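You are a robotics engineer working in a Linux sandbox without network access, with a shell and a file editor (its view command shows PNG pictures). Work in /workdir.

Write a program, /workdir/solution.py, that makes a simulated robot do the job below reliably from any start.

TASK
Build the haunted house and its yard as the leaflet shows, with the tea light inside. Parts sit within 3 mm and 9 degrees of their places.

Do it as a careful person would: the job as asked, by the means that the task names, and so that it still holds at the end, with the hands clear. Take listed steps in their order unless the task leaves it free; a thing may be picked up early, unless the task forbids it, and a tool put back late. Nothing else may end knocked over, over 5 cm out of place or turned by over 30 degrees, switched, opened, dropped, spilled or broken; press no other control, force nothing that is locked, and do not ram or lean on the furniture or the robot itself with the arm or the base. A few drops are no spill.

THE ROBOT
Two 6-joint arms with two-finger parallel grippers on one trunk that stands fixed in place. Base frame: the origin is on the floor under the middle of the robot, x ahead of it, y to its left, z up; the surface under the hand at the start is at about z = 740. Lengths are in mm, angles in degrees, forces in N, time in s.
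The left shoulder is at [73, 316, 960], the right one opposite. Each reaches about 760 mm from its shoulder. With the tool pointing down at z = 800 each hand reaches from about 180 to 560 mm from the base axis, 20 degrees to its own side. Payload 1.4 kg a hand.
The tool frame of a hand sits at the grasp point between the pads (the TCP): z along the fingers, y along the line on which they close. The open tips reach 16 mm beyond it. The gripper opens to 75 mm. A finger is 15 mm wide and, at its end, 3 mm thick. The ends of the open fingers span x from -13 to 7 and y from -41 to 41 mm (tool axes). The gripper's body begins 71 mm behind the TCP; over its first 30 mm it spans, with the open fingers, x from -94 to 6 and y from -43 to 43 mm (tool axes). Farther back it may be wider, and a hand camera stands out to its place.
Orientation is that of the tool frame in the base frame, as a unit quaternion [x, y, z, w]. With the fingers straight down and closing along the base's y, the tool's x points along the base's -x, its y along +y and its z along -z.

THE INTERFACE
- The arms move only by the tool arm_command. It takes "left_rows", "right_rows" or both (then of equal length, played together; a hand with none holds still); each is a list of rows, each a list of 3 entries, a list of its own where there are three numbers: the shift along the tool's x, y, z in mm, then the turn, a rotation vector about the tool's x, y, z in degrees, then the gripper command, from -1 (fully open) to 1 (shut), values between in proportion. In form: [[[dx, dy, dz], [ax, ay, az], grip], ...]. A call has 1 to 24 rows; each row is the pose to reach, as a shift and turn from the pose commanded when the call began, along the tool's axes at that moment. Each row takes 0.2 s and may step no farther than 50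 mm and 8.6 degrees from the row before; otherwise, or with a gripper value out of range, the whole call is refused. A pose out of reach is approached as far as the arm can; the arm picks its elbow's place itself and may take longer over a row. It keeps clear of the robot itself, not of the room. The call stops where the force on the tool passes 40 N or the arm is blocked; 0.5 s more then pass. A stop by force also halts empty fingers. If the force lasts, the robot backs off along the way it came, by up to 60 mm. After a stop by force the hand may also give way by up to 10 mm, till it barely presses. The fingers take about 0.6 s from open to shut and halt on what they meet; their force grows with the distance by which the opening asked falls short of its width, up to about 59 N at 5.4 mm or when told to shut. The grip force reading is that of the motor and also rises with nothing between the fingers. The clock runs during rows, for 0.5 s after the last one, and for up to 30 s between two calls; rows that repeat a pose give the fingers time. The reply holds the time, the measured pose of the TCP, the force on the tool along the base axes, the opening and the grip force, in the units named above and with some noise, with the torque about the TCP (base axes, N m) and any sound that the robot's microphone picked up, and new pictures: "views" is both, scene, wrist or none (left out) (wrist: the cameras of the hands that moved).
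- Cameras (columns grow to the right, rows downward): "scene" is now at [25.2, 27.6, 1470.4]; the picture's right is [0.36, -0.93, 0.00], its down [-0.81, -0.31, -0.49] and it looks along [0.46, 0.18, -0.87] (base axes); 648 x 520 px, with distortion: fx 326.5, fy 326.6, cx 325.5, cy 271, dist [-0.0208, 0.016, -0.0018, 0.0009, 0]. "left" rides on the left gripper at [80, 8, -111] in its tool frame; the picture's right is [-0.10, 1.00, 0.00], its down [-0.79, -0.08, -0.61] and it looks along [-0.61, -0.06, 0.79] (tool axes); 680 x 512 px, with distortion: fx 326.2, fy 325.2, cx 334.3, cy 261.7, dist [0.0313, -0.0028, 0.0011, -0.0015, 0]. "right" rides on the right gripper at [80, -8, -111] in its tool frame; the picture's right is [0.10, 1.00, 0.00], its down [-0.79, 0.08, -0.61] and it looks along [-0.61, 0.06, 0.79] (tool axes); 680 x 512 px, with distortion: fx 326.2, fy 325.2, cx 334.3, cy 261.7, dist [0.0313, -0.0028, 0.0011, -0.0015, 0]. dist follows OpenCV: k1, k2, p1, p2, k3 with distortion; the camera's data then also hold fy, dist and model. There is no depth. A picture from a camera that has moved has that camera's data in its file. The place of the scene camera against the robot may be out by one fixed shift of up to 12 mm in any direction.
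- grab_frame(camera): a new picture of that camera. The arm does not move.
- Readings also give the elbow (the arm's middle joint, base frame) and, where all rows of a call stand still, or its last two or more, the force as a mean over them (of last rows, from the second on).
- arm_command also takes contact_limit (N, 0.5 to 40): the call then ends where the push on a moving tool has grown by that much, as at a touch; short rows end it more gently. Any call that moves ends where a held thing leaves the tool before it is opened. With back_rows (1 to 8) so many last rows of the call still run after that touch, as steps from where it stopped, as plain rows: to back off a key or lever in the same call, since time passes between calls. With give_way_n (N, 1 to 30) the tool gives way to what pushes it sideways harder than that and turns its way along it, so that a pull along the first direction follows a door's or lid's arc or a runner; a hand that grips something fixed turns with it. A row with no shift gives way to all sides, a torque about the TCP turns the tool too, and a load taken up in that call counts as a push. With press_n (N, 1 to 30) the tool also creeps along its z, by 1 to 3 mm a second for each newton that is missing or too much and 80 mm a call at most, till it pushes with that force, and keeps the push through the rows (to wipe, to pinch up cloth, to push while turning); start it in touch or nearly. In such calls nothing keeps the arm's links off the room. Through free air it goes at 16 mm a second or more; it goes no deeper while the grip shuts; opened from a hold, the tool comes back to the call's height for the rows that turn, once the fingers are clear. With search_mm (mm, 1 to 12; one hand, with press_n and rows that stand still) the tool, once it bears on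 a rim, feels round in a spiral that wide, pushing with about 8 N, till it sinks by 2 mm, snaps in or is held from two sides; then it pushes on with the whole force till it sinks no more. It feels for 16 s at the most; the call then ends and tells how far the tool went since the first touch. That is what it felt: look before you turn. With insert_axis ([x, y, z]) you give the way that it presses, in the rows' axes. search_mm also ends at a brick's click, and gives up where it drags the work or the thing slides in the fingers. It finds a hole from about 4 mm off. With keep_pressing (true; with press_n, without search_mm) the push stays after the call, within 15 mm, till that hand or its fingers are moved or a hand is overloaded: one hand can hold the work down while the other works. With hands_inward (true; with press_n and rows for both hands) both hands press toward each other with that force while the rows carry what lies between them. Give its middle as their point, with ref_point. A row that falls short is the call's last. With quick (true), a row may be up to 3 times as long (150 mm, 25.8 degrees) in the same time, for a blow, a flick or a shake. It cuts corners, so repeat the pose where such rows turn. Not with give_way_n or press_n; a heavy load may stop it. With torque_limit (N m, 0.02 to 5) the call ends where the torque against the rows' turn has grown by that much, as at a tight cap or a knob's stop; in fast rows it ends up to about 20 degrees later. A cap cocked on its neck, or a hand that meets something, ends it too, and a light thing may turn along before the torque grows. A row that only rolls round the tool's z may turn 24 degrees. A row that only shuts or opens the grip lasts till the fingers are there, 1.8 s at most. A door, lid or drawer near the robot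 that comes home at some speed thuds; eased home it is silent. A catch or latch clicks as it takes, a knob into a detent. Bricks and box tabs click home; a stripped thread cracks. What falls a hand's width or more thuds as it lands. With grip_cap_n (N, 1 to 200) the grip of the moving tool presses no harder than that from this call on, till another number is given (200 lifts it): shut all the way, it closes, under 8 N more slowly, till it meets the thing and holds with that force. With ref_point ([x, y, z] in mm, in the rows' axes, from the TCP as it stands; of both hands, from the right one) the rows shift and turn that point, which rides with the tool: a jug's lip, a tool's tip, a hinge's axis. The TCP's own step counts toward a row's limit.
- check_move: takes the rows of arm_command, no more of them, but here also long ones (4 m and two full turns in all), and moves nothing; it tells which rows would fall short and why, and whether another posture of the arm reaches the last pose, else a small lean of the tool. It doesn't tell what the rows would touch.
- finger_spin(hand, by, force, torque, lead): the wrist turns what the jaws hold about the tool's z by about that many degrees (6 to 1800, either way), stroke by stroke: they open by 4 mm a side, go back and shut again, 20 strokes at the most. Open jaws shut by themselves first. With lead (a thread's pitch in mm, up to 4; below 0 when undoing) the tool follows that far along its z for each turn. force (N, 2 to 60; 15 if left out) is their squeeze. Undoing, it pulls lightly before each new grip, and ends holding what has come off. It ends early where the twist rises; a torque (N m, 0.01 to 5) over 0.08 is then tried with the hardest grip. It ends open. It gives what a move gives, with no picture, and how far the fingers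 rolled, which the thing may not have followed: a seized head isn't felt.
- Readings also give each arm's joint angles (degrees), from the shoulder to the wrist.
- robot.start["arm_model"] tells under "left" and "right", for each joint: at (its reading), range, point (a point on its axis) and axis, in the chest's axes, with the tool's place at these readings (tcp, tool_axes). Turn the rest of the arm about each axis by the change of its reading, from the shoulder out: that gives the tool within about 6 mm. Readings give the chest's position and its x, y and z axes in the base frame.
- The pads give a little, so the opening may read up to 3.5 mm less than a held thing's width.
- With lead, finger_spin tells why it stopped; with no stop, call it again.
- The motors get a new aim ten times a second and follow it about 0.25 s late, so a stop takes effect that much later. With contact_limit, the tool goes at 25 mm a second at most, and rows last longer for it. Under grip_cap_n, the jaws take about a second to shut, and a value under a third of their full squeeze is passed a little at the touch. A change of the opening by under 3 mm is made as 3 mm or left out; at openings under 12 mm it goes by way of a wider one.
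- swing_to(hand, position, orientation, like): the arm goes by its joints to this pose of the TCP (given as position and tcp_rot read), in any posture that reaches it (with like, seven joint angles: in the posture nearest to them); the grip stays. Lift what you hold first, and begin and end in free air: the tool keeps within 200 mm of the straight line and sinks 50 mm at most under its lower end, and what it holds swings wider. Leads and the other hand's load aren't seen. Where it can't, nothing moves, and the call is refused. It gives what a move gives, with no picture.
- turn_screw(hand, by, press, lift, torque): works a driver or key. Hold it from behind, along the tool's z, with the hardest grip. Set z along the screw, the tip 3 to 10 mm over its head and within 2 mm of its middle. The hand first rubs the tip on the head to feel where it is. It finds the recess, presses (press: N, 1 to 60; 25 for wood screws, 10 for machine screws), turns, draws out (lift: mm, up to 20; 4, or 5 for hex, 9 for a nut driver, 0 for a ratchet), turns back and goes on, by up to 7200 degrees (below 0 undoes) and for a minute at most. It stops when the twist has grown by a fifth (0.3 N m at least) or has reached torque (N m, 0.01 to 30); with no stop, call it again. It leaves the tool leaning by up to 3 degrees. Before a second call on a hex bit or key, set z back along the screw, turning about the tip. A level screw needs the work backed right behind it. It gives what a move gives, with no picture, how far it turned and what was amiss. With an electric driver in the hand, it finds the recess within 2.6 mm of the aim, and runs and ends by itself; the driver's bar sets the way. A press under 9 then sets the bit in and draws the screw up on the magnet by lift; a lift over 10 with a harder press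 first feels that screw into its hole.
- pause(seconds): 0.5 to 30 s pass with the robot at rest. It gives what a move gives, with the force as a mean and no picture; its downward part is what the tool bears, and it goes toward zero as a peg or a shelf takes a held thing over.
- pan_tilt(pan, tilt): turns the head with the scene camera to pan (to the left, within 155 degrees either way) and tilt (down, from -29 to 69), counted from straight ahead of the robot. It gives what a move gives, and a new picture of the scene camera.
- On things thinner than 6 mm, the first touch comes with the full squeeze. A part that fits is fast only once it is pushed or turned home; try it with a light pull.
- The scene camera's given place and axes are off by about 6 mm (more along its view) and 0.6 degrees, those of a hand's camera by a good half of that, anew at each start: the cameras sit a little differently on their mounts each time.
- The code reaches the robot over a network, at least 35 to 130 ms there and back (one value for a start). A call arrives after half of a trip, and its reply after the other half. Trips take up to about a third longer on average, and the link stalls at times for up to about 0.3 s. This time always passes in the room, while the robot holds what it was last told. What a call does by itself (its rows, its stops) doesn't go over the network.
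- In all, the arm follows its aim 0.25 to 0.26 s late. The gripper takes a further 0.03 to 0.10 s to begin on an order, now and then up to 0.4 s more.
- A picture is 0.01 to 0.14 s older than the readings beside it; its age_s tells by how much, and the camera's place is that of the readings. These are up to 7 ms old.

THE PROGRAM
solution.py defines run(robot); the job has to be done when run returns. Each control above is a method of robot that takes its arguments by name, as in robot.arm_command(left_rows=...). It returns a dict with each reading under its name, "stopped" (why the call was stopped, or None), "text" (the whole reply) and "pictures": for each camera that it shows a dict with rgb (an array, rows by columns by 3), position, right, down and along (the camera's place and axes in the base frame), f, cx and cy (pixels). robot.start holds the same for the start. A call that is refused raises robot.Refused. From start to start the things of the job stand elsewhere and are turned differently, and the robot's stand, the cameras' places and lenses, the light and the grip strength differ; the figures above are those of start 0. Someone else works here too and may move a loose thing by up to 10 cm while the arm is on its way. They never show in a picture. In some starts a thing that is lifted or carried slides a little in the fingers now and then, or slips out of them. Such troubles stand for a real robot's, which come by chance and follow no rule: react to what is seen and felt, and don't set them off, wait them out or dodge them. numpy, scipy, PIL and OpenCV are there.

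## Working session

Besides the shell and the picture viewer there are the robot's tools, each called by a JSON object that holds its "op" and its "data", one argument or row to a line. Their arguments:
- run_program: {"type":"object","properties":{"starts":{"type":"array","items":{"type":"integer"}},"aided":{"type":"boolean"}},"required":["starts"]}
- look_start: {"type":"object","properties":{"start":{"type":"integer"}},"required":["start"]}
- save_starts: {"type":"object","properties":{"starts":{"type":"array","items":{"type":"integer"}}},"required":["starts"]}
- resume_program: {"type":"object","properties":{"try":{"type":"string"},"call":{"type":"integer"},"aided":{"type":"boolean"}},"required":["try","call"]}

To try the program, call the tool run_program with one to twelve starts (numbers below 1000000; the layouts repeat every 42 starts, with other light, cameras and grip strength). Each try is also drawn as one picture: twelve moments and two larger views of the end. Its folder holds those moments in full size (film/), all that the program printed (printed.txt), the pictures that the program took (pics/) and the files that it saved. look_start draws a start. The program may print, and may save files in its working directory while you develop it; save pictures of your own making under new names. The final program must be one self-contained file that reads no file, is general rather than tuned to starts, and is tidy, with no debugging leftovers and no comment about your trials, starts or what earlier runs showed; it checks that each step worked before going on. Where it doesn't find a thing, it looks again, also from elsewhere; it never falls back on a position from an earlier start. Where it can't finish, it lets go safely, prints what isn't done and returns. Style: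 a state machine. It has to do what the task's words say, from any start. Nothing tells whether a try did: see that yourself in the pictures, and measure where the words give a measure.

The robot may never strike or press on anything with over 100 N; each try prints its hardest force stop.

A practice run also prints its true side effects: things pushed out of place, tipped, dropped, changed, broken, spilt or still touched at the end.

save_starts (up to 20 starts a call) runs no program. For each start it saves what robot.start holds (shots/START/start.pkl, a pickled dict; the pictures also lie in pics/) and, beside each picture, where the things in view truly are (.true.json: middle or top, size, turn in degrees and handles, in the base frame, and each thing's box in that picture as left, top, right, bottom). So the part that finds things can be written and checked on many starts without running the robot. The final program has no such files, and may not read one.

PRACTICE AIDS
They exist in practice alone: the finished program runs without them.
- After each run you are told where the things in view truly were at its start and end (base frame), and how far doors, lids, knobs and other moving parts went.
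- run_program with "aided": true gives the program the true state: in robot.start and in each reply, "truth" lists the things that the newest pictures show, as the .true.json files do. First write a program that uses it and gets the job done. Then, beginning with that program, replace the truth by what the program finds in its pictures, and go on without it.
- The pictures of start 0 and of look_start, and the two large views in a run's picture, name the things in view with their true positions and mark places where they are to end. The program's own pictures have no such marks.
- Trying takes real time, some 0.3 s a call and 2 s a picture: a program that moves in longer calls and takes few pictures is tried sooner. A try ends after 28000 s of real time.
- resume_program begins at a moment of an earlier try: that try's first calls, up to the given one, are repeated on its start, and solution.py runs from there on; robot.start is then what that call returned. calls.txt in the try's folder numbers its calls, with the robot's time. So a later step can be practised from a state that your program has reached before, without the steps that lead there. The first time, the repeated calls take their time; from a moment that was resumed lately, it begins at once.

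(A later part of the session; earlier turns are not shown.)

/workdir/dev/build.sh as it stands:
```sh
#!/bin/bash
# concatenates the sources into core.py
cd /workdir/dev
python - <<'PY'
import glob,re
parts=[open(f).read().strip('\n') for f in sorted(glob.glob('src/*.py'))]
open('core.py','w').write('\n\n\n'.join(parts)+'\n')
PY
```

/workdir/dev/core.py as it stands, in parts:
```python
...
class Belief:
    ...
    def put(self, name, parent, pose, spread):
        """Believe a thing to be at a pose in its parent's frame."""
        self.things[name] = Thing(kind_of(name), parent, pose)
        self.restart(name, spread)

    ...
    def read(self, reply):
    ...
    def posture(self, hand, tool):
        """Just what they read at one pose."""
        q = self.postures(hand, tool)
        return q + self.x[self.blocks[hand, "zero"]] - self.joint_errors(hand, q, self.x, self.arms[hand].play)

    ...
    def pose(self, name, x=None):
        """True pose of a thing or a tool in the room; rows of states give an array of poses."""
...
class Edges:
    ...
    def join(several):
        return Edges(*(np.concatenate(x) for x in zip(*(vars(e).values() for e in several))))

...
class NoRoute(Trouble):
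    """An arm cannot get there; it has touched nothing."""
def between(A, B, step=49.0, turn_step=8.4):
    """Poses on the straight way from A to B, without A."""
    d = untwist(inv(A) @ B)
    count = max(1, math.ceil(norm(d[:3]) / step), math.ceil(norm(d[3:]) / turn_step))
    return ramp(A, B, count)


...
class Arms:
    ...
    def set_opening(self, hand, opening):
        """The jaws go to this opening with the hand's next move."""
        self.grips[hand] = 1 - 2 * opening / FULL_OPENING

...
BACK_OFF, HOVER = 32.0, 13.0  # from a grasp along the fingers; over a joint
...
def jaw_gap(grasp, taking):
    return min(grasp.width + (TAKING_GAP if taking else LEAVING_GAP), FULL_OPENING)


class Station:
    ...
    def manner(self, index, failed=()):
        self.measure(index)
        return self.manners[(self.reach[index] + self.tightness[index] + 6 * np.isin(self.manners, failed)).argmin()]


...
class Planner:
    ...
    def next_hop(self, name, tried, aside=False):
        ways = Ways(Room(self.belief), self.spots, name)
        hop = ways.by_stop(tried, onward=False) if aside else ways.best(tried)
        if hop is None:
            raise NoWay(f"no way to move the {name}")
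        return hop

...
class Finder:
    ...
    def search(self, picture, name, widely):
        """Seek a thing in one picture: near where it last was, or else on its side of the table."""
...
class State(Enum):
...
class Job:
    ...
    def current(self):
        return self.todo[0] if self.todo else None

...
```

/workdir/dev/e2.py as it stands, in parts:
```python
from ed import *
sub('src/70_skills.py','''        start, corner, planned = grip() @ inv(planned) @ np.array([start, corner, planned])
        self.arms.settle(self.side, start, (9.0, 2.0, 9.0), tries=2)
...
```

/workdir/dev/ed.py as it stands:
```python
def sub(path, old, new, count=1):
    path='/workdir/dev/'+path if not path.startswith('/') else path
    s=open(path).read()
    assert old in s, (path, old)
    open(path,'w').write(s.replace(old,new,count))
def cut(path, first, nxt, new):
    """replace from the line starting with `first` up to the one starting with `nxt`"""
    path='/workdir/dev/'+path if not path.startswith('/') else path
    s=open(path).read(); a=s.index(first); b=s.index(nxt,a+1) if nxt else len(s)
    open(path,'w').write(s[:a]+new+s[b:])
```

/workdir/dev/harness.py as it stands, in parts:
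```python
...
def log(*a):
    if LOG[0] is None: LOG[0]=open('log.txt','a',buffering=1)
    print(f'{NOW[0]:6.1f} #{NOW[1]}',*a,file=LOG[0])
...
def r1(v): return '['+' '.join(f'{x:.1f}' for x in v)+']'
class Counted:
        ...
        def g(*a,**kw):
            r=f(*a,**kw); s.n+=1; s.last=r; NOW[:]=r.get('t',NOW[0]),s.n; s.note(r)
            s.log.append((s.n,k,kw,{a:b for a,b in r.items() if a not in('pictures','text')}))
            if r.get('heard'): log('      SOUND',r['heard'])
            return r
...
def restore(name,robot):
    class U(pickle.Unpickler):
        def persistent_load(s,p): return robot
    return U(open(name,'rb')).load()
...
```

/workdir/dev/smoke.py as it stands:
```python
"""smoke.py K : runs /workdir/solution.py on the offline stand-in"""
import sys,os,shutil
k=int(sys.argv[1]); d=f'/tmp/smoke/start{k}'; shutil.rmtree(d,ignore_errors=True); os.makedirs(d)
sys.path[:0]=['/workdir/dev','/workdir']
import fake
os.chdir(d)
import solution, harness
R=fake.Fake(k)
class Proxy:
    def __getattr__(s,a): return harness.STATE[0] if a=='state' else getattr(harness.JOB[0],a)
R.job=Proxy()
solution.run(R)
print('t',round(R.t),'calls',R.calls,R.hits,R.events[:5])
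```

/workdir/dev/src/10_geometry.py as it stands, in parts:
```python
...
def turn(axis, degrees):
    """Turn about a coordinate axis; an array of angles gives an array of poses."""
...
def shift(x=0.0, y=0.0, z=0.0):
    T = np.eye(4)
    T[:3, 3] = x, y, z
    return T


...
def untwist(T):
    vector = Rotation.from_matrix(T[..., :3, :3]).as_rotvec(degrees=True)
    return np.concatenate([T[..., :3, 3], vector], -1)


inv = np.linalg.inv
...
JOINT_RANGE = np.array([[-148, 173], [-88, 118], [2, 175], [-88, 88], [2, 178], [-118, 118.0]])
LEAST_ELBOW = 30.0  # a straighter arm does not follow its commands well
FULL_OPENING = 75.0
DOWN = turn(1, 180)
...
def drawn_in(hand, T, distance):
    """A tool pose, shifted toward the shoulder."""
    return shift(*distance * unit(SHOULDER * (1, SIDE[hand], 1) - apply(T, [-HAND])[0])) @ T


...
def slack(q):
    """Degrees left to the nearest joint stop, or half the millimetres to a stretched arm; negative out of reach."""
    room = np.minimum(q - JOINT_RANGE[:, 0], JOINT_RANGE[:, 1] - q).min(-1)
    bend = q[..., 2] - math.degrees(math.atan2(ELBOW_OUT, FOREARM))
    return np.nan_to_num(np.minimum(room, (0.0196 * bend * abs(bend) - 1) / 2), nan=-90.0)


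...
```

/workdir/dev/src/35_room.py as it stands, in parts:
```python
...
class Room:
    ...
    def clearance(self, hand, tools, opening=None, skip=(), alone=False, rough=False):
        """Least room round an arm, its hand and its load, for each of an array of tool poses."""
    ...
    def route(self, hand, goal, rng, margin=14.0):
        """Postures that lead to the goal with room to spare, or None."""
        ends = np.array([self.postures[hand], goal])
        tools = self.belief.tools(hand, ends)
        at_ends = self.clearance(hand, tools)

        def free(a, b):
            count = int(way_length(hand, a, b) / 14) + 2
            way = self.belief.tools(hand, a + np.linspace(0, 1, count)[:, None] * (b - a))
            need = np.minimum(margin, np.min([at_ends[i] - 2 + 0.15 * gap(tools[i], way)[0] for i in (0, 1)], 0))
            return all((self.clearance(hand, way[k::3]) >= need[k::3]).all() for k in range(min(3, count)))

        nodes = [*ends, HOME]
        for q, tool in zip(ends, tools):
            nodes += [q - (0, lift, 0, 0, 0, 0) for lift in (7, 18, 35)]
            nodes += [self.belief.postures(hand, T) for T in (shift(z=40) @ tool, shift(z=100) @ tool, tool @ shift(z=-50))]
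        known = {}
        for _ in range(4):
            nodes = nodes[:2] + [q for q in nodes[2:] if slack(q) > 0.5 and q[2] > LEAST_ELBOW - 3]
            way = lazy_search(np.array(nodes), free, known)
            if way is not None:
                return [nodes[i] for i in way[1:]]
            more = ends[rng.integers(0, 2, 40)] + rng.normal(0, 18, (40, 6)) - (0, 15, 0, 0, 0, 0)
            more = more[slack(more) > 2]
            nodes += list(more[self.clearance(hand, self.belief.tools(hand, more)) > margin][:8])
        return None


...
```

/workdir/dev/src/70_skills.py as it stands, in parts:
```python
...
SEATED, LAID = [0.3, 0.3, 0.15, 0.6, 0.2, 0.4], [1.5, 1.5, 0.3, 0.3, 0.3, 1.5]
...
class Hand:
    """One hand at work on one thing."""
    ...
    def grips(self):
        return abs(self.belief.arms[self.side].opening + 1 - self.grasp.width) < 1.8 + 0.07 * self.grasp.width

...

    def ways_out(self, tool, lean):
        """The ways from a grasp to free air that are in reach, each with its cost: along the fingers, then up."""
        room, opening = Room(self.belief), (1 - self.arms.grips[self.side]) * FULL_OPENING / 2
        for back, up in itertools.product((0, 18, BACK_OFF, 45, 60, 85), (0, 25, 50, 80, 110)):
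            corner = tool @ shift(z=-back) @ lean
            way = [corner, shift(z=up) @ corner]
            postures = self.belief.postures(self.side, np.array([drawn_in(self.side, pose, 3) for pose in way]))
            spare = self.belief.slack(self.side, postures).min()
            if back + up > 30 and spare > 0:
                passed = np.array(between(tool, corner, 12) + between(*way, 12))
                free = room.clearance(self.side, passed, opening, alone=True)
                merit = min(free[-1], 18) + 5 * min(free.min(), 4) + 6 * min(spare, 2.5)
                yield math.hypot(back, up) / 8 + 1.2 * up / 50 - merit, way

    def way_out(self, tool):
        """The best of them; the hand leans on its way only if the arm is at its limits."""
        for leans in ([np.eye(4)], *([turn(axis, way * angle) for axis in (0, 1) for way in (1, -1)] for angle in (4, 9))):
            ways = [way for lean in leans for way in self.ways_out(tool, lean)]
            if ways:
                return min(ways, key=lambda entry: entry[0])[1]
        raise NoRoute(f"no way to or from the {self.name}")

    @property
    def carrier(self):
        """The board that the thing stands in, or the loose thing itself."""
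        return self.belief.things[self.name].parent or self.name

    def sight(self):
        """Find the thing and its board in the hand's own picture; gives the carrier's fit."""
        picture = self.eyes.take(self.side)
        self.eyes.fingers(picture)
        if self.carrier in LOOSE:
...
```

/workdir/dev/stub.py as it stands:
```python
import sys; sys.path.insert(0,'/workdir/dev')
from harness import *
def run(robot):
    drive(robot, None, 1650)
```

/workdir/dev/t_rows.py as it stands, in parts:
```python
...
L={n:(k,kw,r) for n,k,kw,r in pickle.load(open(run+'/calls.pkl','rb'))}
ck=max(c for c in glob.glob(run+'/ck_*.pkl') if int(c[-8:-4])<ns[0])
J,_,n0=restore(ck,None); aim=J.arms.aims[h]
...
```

View /workdir/tmp/g0.png

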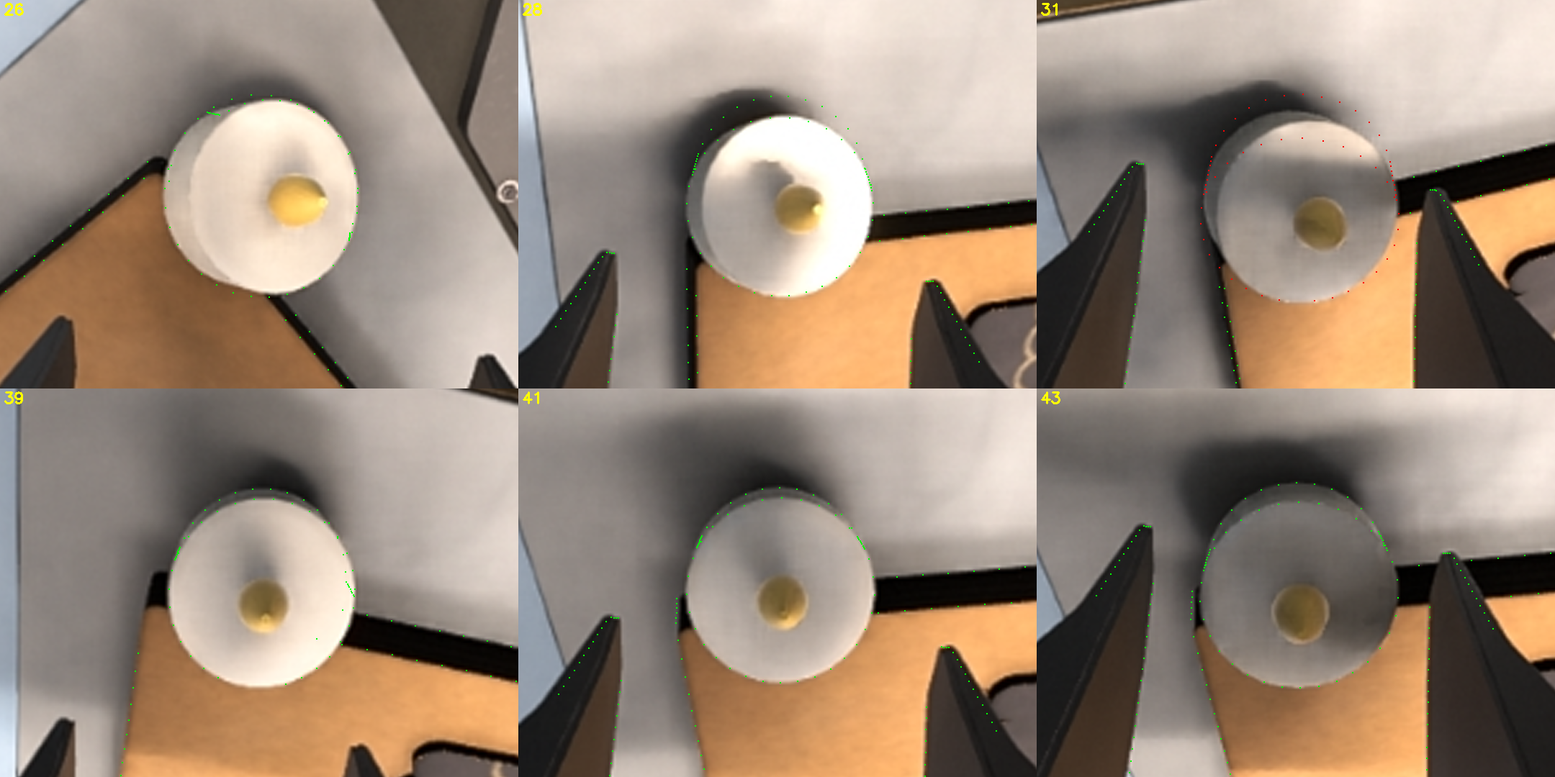

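```bash
cd /workdir/dev; python3 - <<'EOF'
import glob,re
from collections import Counter
C=Counter()
for f in sorted(glob.glob('/workdir/runs/0[34]*_start*/log.txt')):
    L=[l for l in open(f) if '(' not in l[:30]]
    for i,l in enumerate(L):
        if 'slide<take_hold' in l:
            for j in range(i+1,min(i+9,len(L))):
                m=re.search(r'[lr] (tea light|\w+ roof board): (ok|NO) sh ([\d.]+) am (\d+)',L[j])
                if m:
                    nxt=''.join(L[j:j+8]); bad='PRINT' in nxt
                    C[m[1][-5:],m[2],bad]+=1
                    if m[2]=='NO': print(f.split('/')[3],L[j].strip()[:70],'->',re.search('PRINT (.*)',nxt)[1][:50] if bad else 'fine')
                    break
                if 'jaws<' in L[j]: break
print(C)
EOF
cat > /tmp/e.py <<'EOF'
from ed import *
s=open('src/70_skills.py').read()
a=s.index('    def ways_out('); b=s.index('    @property\n    def carrier')
new='''    def ways_out(self, tool, axis, lean):
        """The ways in reach from a grasp to free air, along the fingers and then up: cost, the arm's stretch and poses."""
        room, opening = Room(self.belief), (1 - self.arms.grips[self.side]) * FULL_OPENING / 2
        for back, up in itertools.product((0, 18, BACK_OFF, 45, 60, 85), (0, 25, 50, 80, 110)):
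            corner = tool @ shift(z=-back) @ turn(axis, lean)
            way = [corner, shift(z=up) @ corner]
            postures = self.belief.postures(self.side, np.array([drawn_in(self.side, pose, 3) for pose in way]))
            spare, stretch = self.belief.slack(self.side, postures).min(), max(0.0, EASY_ELBOW + 4 - postures[:, 2].min())
            if back + up > 30 and spare > 0:
                passed = np.array(between(tool, corner, 12) + between(*way, 12))
                free = room.clearance(self.side, passed, opening, alone=True)
                merit = min(free[-1], 18) + 5 * min(free.min(), 4) + 6 * min(spare, 2.5)
                effort = math.hypot(back, up) / 8 + 1.2 * up / 50 + abs(lean) * (0.6 if back else 3) + stretch
                yield effort - merit, stretch, way

    def way_out(self, tool):
        """The best of them; the hand leans on its way only to keep the arm from its limits."""
        ways = list(self.ways_out(tool, 0, 0))
        for angle in (4, 9):
            if not ways or min(ways, key=lambda entry: entry[0])[1] > 2:
                ways += [way for axis in (0, 1) for lean in (angle, -angle) for way in self.ways_out(tool, axis, lean)]
        if not ways:
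            raise NoRoute(f"no way to or from the {self.name}")
        return min(ways, key=lambda entry: entry[0])[2]

'''
open('src/70_skills.py','w').write(s[:a]+new+s[b:])
sub('src/10_geometry.py','LEAST_ELBOW = 30.0  # a straighter arm does not follow its commands well\n','EASY_ELBOW, LEAST_ELBOW = 41.0, 30.0  # a straighter arm is read less truly; it no longer follows its commands\n')
sub('src/35_room.py','q[2] > LEAST_ELBOW - 3]','q[2] > min(EASY_ELBOW, *ends[:, 2]) - 1]')
EOF
PYTHONPATH=. python3 /tmp/e.py; ./build.sh
cat > t_way.py <<'EOF'
"""t_way.py RUN n : the way out for the hop planned after checkpoint n"""
import sys,glob
import harness
from harness import *
harness.log=lambda *a:None
os.chdir('/tmp')
for arg in sys.argv[1:]:
    run,n=arg.split(':'); J,st,_=restore(f'/workdir/runs/{run}/ck_{int(n):04d}.pkl',None); b=J.belief
    name=J.current(); hop=J.planner.next_hop(name,J.tried[name]); s=hop.start
    H=Hand(J.finder,s.hand,name,s.grasps[hop.index]); J.arms.set_opening(s.hand,jaw_gap(H.grasp,True))
    tool=b.pose(name)@turn(0,s.manner(hop.index))@H.grasp.pose; t=time.time(); way=H.way_out(tool)
    print(arg,name,s.hand,hop.index,f'{time.time()-t:.1f}s grasp q',np.round(b.posture(s.hand,tool)))
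    for w in way: print('   ',r1(untwist(inv(tool)@w)),np.round(b.posture(s.hand,w)),'clear',r1(Room(b).clearance(s.hand,w[None],jaw_gap(H.grasp,True),alone=True)))
EOF
python3 t_way.py 047_start648:176 047_start648:183 047_start630:179 047_start630:187 047_start630:192 047_start630:141
```

```text
031_start423 173.1 #76       l tea light: NO sh 0.36 am 30 su 1 d [-0.0 0.1 -0.1 0. -> fine
031_start430 98.8 #45       r tea light: NO sh 0.43 am 37 su 2 d [0.3 -0.3 0.4 -0.1 -> fine
035_start441 66.9 #31       l tea light: NO sh 0.38 am 24 su 4 d [-0.9 0.6 0.3 0.1  -> fine
036_start454 56.7 #30       r tea light: NO sh 0.48 am 42 su 0 d [-0.1 0.0 0.2 -0.0 -> fine
036_start480 84.8 #30       r tea light: NO sh 0.20 am 16 su 6 d [0.5 -0.8 -0.7 -0. -> pick: the tea light is not where it was
047_start648 89.5 #31       r tea light: NO sh 0.33 am 27 su 2 d [-0.2 0.4 -0.5 0.6 -> pick: the tea light is not between the fingers
Counter({('board', 'ok', False): 213, ('light', 'ok', False): 99, ('light', 'NO', False): 4, ('light', 'NO', True): 2})
047_start648:176 window gable left 40 0.1s grasp q [  7.  63.  46.  64.  72. -78.]
    [-0.0 0.0 -32.0 -0.0 0.0 -0.0] [  6.  61.  41.  70.  71. -80.] clear [3.4]
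    [-0.0 0.0 -32.0 -0.0 0.0 -0.0] [  6.  61.  41.  70.  71. -80.] clear [3.4]
047_start648:183 window gable left 42 0.4s grasp q [ 11.  67.  37.  70.  82. -75.]
    [-0.0 0.0 -85.0 -9.0 0.0 0.0] [ 10.  50.  52.  63.  83. -75.] clear [20.7]
    [-0.0 0.0 -85.0 -9.0 0.0 0.0] [ 10.  50.  52.  63.  83. -75.] clear [20.7]
047_start630:179 door gable left 46 0.4s grasp q [ -15.   68.   37.   76.   99. -108.]
    [0.0 0.0 -60.0 -9.0 -0.0 -0.0] [ -15.   51.   57.   64.   96. -109.] clear [7.0]
    [4.3 1.1 -84.6 -9.0 -0.0 -0.0] [ -15.   51.   52.   70.   96. -109.] clear [27.7]
047_start630:187 door gable left 48 0.3s grasp q [ -12.   67.   43.   71.  109. -106.]
    [0.0 0.0 -60.0 -4.0 -0.0 -0.0] [ -10.   57.   49.   72.  108. -105.] clear [8.9]
    [8.6 -0.0 -83.5 -4.0 -0.0 -0.0] [ -10.   57.   43.   77.  108. -105.] clear [27.0]
047_start630:192 door gable left 16 0.1s grasp q [ -15.   64.   40.   76.   99. -109.]
    [0.0 0.0 -32.0 -4.0 0.0 0.0] [ -15.   56.   49.   72.   97. -109.] clear [4.2]
    [4.3 1.1 -56.6 -4.0 0.0 0.0] [ -15.   56.   42.   78.   97. -109.] clear [20.6]
047_start630:141 window gable left 42 0.0s grasp q [ -7.  61.  49.  75.  79. -99.]
    [-0.0 0.0 -32.0 0.0 0.0 -0.0] [  -8.   60.   43.   82.   79. -100.] clear [3.5]
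    [-0.0 0.0 -32.0 0.0 0.0 -0.0] [  -8.   60.   43.   82.   79. -100.] clear [3.5]
```

```bash
cd /workdir/dev; cat > /tmp/e.py <<'EOF'
from ed import *
sub('src/70_skills.py','''along the fingers and then up: cost, the arm's stretch and poses."""''','''along the fingers and then up: cost, lack of room and poses."""''')
sub('src/70_skills.py','''                merit = min(free[-1], 18) + 5 * min(free.min(), 4) + 6 * min(spare, 2.5)
                effort = math.hypot(back, up) / 8 + 1.2 * up / 50 + abs(lean) * (0.6 if back else 3) + stretch
                yield effort - merit, stretch, way
''','''                lack = stretch + 1.5 * max(0.0, 18 - free[-1]) + 6 * max(0.0, 2.5 - spare)
                effort = math.hypot(back, up) / 8 + 1.2 * up / 50 + abs(lean) * (0.6 if back else 3)
                yield effort + lack - 5 * min(free.min(), 4), lack, way
''')
sub('src/70_skills.py','''only to keep the arm from its limits."""''','''only where room or reach is lacking."""''')
sub('src/70_skills.py','''entry[0])[1] > 2:''','''entry[0])[1] > 3:''')
EOF
PYTHONPATH=. python3 /tmp/e.py; ./build.sh
cat > t_way2.py <<'EOF'
import sys,glob,re
import harness
from harness import *
harness.log=lambda *a:None
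os.chdir('/tmp')
src=open('/workdir/dev/src_bak_042/70_skills.py').read(); a=src.index('    def ways_out('); b_=src.index('    @property\n    def carrier')
ns=dict(vars(core)); exec('class Old(Hand):\n'+src[a:b_],ns); Old=ns['Old']
def desc(b,h,tool,way,op):
    R=Room(b); d=untwist(inv(tool)@way[0]); P=np.array(between(tool,way[0],6)+between(*way,6)); c=R.clearance(h,P,op,alone=True)
    el=min(np.nan_to_num(b.posture(h,w)[2]) for w in way)
    return f'back {-d[2]:.0f} up {(way[1]-way[0])[2,3]:.0f} lean {d[3]:.0f},{d[4]:.0f} el {el:.0f} min {c.min():.1f} end {c[-1]:.0f}',el,c[-1]
N=0;E=[]
for run in sorted(glob.glob('/workdir/runs/'+sys.argv[1])):
  for ck in sorted(glob.glob(run+'/ck_*.pkl')):
    J,st,n=restore(ck,None); b=J.belief
    if st is not State.CARRY: continue
    hop=J.hop; name=hop.start.name; h=hop.start.hand; g=hop.start.grasps[hop.index]
    for s in (hop.start,hop.end):
        op=jaw_gap(g,s.taking); J.arms.set_opening(h,op)
        b.put(name,s.spot.board,s.pose,SEATED); tool=b.pose(name)@g.pose
        try: o,nw=[desc(b,h,tool,C(J.finder,h,name,g).way_out(tool),op) for C in (Old,Hand)]
        except NoRoute: print(ck[-24:],name,'no route'); continue
        N+=1; E.append((o[1],nw[1],o[2],nw[2]))
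        if o[0]!=nw[0]: print(ck[-20:-12],n,name[:11],'take' if s.taking else 'leave',f'g{b.posture(h,tool)[2]:.0f} |',o[0],'|',nw[0])
E=np.array(E); print(N,'elbow<38',(E[:,:2]<38).sum(0),'end<12',(E[:,2:]<12).sum(0))
EOF
time python3 t_way2.py '047_*' | cut -c1-170
```

```text
start630 152 window gabl take g33 | back 32 up 0 lean -4,0 el 41 min 7.3 end 7 | back 60 up 25 lean -9,-0 el 44 min 5.9 end 18
start630 212 door gable take g46 | back 32 up 25 lean 0,-0 el 37 min 6.5 end 20 | back 32 up 25 lean -4,-0 el 51 min 7.3 end 19
start630 367 forked tree leave g49 | back 32 up 25 lean -0,-0 el 37 min 5.0 end 8 | back 32 up 50 lean -4,-0 el 43 min 3.8 end 21
start630 466 right grave take g92 | back 18 up 25 lean -0,0 el 89 min 8.5 end 17 | back 45 up 0 lean -0,0 el 90 min 8.5 end 20
start630 565 ghost leave g49 | back 32 up 25 lean -0,-0 el 39 min 5.0 end 27 | back 32 up 25 lean 4,-0 el 46 min 4.0 end 26
start632 33 tea light leave g62 | back 18 up 25 lean -0,-0 el 58 min 4.9 end 16 | back 45 up 25 lean -0,-0 el 53 min 4.9 end 19
start632 191 door gable take g52 | back 45 up 25 lean -0,0 el 34 min 8.5 end 15 | back 32 up 50 lean -4,0 el 45 min 7.4 end 25
start632 455 right grave take g102 | back 18 up 25 lean 0,0 el 99 min 8.5 end 17 | back 45 up 0 lean 0,0 el 99 min 8.5 end 20
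start635 168 window gabl take g46 | back 32 up 0 lean -0,0 el 40 min 8.5 end 8 | back 60 up 25 lean 4,0 el 41 min 7.4 end 19
start635 198 door gable take g47 | back 45 up 25 lean 0,0 el 36 min 8.5 end 17 | back 32 up 50 lean 4,0 el 47 min 7.4 end 22
start635 278 left roof b leave g46 | back 18 up 25 lean -0,-0 el 33 min 5.0 end 26 | back 18 up 25 lean -0,-4 el 46 min 5.0 end 25
start635 475 right grave take g85 | back 18 up 25 lean 0,0 el 83 min 8.5 end 17 | back 45 up 0 lean 0,0 el 84 min 8.5 end 20
start635 625 left fence take g38 | back 32 up 25 lean 0,-0 el 34 min 8.5 end 28 | back 32 up 25 lean -4,-0 el 49 min 7.6 end 28
start635 669 left fence take g116 | back 18 up 25 lean 0,-0 el 113 min 8.5 end 17 | back 45 up 0 lean 0,-0 el 113 min 8.5 end 19
start635 698 right fence leave g43 | back 32 up 25 lean -0,0 el 40 min 5.0 end 28 | back 60 up 0 lean -0,0 el 43 min 5.0 end 28
start638 171 door gable take g57 | back 45 up 25 lean 0,0 el 41 min 8.5 end 15 | back 32 up 50 lean -4,0 el 50 min 7.4 end 24
start638 352 forked tree leave g46 | back 45 up 50 lean -0,-0 el 25 min 5.0 end 18 | back 45 up 50 lean 4,-0 el 44 min 3.7 end 18
start638 439 right grave take g94 | back 18 up 25 lean -0,0 el 91 min 8.5 end 17 | back 45 up 0 lean -0,0 el 90 min 8.5 end 20
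start638 519 ghost take g21 | back 45 up 25 lean -0,0 el 43 min 8.5 end 17 | back 60 up 25 lean -0,0 el 48 min 8.5 end 19
start640 155 window gabl take g20 | back 32 up 0 lean 4,-0 el 37 min 7.2 end 7 | back 60 up 25 lean 9,-0 el 41 min 5.9 end 18
start640 155 window gabl leave g57 | back 60 up 25 lean 0,-0 el 38 min 5.0 end 19 | back 60 up 25 lean 4,0 el 51 min 3.9 end 18
start640 194 door gable take g33 | back 32 up 0 lean 0,-0 el 24 min 8.5 end 8 | back 32 up 50 lean -9,-0 el 51 min 5.9 end 22
start640 223 ridge leave g54 | back 45 up 0 lean -0,-0 el 42 min 5.0 end 15 | back 32 up 25 lean -0,-4 el 49 min 5.0 end 26
start640 487 right grave take g72 | back 18 up 25 lean -0,-0 el 69 min 8.5 end 17 | back 45 up 0 lean -0,-0 el 69 min 8.5 end 20
start640 612 left fence take g24 | back 32 up 0 lean -0,0 el 20 min 8.5 end 8 | back 32 up 25 lean 4,0 el 41 min 7.4 end 21
start640 643 right fence take gnan | back 32 up 25 lean 4,0 el 32 min 7.6 end 27 | back 32 up 25 lean 9,0 el 52 min 6.2 end 26
start641 177 window gabl take g17 | back 32 up 0 lean -4,-0 el 35 min 7.3 end 7 | back 60 up 25 lean -9,-0 el 40 min 5.9 end 18
start641 213 door gable take g20 | back 32 up 0 lean -4,-0 el 36 min 7.4 end 7 | back 32 up 50 lean -9,-0 el 42 min 5.9 end 23
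start641 465 right grave leave g37 | back 45 up 0 lean -0,-0 el 39 min 4.5 end 21 | back 45 up 0 lean 4,-0 el 52 min 4.0 end 19
start641 494 pumpkin leave g39 | back 32 up 25 lean 0,0 el 26 min 5.0 end 16 | back 60 up 0 lean -9,0 el 45 min 3.8 end 23
start641 608 right fence take g44 | back 45 up 0 lean -0,-0 el 37 min 8.5 end 19 | back 32 up 25 lean -4,-0 el 49 min 7.6 end 29
start647 354 forked tree leave g47 | back 45 up 50 lean 0,0 el 28 min 5.0 end 18 | back 45 up 50 lean 4,0 el 45 min 3.7 end 18
start647 432 right grave take g117 | back 18 up 25 lean 0,-0 el 113 min 8.5 end 17 | back 45 up 0 lean 0,-0 el 113 min 8.5 end 20
start648 191 window gabl take gnan | back 32 up 0 lean -4,-0 el 32 min 7.3 end 7 | back 60 up 25 lean -9,-0 el 37 min 5.9 end 18
start648 229 door gable take g24 | back 32 up 0 lean -4,-0 el 37 min 7.4 end 7 | back 32 up 50 lean -9,0 el 42 min 5.9 end 24
start648 414 forked tree leave g55 | back 32 up 50 lean 0,0 el 38 min 5.0 end 22 | back 32 up 50 lean 4,-0 el 46 min 3.8 end 21
start648 557 right grave leave g39 | back 45 up 0 lean -0,-0 el 39 min 4.5 end 21 | back 45 up 0 lean 4,-0 el 52 min 4.0 end 19
start648 591 pumpkin leave g45 | back 45 up 25 lean -0,-0 el 31 min 5.0 end 19 | back 32 up 25 lean -4,-0 el 41 min 3.9 end 18
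start651 309 forked tree leave g44 | back 60 up 0 lean -0,-0 el 29 min 5.0 end 10 | back 32 up 50 lean -4,0 el 38 min 3.8 end 22
start651 393 right grave take g108 | back 18 up 25 lean 0,0 el 106 min 8.5 end 17 | back 45 up 0 lean 0,0 el 107 min 8.5 end 20
start652 157 window gabl take g39 | back 32 up 0 lean -0,-0 el 30 min 8.5 end 8 | back 60 up 25 lean 9,0 el 50 min 5.9 end 18
start652 198 door gable take g44 | back 45 up 25 lean -0,-0 el 25 min 8.5 end 15 | back 32 up 50 lean -4,-0 el 42 min 7.4 end 23
start652 335 forked tree leave g46 | back 18 up 50 lean 0,0 el 28 min 5.0 end 13 | back 32 up 50 lean -4,0 el 40 min 3.8 end 21
start652 430 right grave take g75 | back 18 up 25 lean -0,-0 el 72 min 8.5 end 17 | back 45 up 0 lean -0,-0 el 73 min 8.5 end 20
start652 570 left fence take g36 | back 32 up 25 lean -0,-0 el 32 min 8.5 end 22 | back 32 up 25 lean 4,-0 el 49 min 7.4 end 21
start652 606 right fence take g45 | back -0 up 50 lean 0,-0 el 38 min 8.5 end 23 | back 18 up 50 lean 4,-0 el 50 min 7.4 end 23
start661 159 window gabl take g26 | back 32 up 0 lean -0,0 el 0 min 8.5 end 8 | back 60 up 25 lean -9,0 el 46 min 5.9 end 18
start661 208 door gable take g38 | back 32 up 0 lean 0,-0 el 27 min 8.5 end 8 | back 32 up 50 lean -9,-0 el 48 min 5.9 end 23
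start661 353 forked tree leave g51 | back 45 up 25 lean 0,0 el 36 min 5.0 end 14 | back 32 up 50 lean 0,-4 el 44 min 5.0 end 22
start661 545 left fence take g46 | back 18 up 25 lean -0,0 el 39 min 8.5 end 17 | back 45 up 0 lean -4,0 el 52 min 7.8 end 18
start661 572 right fence take g42 | back 32 up 25 lean 0,0 el 31 min 8.5 end 28 | back 32 up 25 lean -4,0 el 48 min 7.6 end 27
start671 141 window gabl take g36 | back 32 up 0 lean 0,-0 el 26 min 8.5 end 8 | back 60 up 25 lean -9,-0 el 48 min 5.9 end 18
start671 180 door gable take g31 | back 32 up 0 lean -0,-0 el 17 min 8.5 end 8 | back 32 up 50 lean -9,0 el 46 min 5.9 end 23
start671 330 forked tree leave g44 | back 18 up 50 lean -0,0 el 25 min 5.0 end 13 | back 32 up 50 lean 0,-9 el 47 min 5.0 end 22
start671 418 right grave take g89 | back 18 up 25 lean -0,-0 el 86 min 8.5 end 17 | back 45 up 0 lean -0,-0 el 86 min 8.5 end 20
start671 504 ghost take g63 | back 32 up 0 lean 0,0 el 69 min 8.5 end 12 | back 45 up 0 lean 9,0 el 51 min 7.3 end 18
start671 530 left fence take g45 | back 32 up 25 lean 0,0 el 39 min 8.5 end 28 | back 60 up 0 lean 0,0 el 41 min 8.5 end 29
start671 561 right fence take g51 | back 18 up 25 lean -0,0 el 46 min 8.5 end 17 | back 45 up 0 lean -0,0 el 45 min 8.5 end 19
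468 elbow<38 [33  3] end<12 [16  0]
real	2m50.562s
user	2m49.471s
sys	0m0.536s
```

```bash
cd /workdir/dev; PYTHONPATH=. python3 -c "
from ed import *
sub('src/70_skills.py','fit.share < 0.25 or gap','fit.share < 0.35 or gap')"; ./build.sh; cp stub.py ../solution.py; (for k in 18 0; do (timeout 500 python3 smoke.py $k > /tmp/smoke_$k.txt 2>&1 &) ; done; sleep 5; while pgrep -f "smoke.py [0-9]" >/dev/null; do sleep 3; done); for k in 18 0; do echo == $k; tail -5 /tmp/smoke_$k.txt | cut -c1-900; done
```

```text
== 18
791 The haunted house and its yard are built.
t 791 calls 514 {'ARRANGE tea light l fine left wall': -2.0, 'ARRANGE tea light l fine base': -5.5, 'FIT tea light r fine base': -0.9, 'RELEASE tea light r fine base': -5.7, 'RELEASE left gravestone r fine base': -0.6, 'RELEASE right gravestone r fine base': -2.5} []
== 0
775 The haunted house and its yard are built.
t 775 calls 494 {'ARRANGE tea light l fine base': -5.6, 'FIT tea light l fine base': -0.8, 'RELEASE tea light l fine base': -4.0, 'RELEASE left fence r fine base': -5.0} []
```

```bash
cd /workdir; cat solution.py | head -40; ls dev; wc -l dev/core.py dev/final_042.py; ls dev/runs | tail -5
```

```text
import sys; sys.path.insert(0,'/workdir/dev')
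from harness import *
def run(robot):
    drive(robot, None, 1650)
__pycache__
arm0.py
basefit.py
basegeo.npy
build.sh
calfit.py
core.py
dr.py
e1.py
e2.py
e3.py
ed.py
exp.py
exp_hook.py
exp_roof.py
exptab.py
f1.py
f2.py
fake.py
fence.py
final_042.py
fing.py
fing2.py
fing3.py
flat.py
flat2.py
flat3.py
flat4.py
flips.py
fric.py
fric2.py
fric3.py
gl.py
h_doubt.py
harness.py
hk.py
hk2.py
hooks.py
hov.py
ia.py
ins.py
jumps.py
kin.py
kinfit.py
laps.py
lay
lay.py
lg
load.py
m1.py
m10.py
m11.py
m12.py
m13.py
m14.py
m2.py
m20.py
m21.py
m22.py
m3.py
m4.py
m5.py
m6.py
m7.py
m8.py
m9.py
mont.py
mount_left.npy
mount_right.npy
o1.py
ortho.py
plan.py
pre.pkl
q4.py
q4b.py
q4c.py
q4d.py
q4e.py
q4f.py
reach.py
reach2.py
reach3.py
replay.py
runs.py
sec.py
shapes.py
show.py
smoke.py
src
src_bak_020
src_bak_021
src_bak_022
src_bak_024
src_bak_025
src_bak_026
src_bak_027
src_bak_030
src_bak_031
src_bak_035
src_bak_036
src_bak_037
src_bak_039
src_bak_042
steps.py
stub.py
t_cal.py
t_drift.py
t_force.py
t_gab.py
t_grid.py
t_grid2.py
t_lag.py
t_off.py
t_post.py
t_rows.py
t_scene.py
t_sight.py
t_sight2.py
t_sightstat.py
t_slip.py
t_stretch.py
t_surv.py
t_true.py
t_way.py
t_way2.py
t_wrist.py
t_zero.py
vis0.py
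why.py
  2743 dev/core.py
  2740 dev/final_042.py
  5483 totalls: cannot access 'dev/runs': No such file or directory
```

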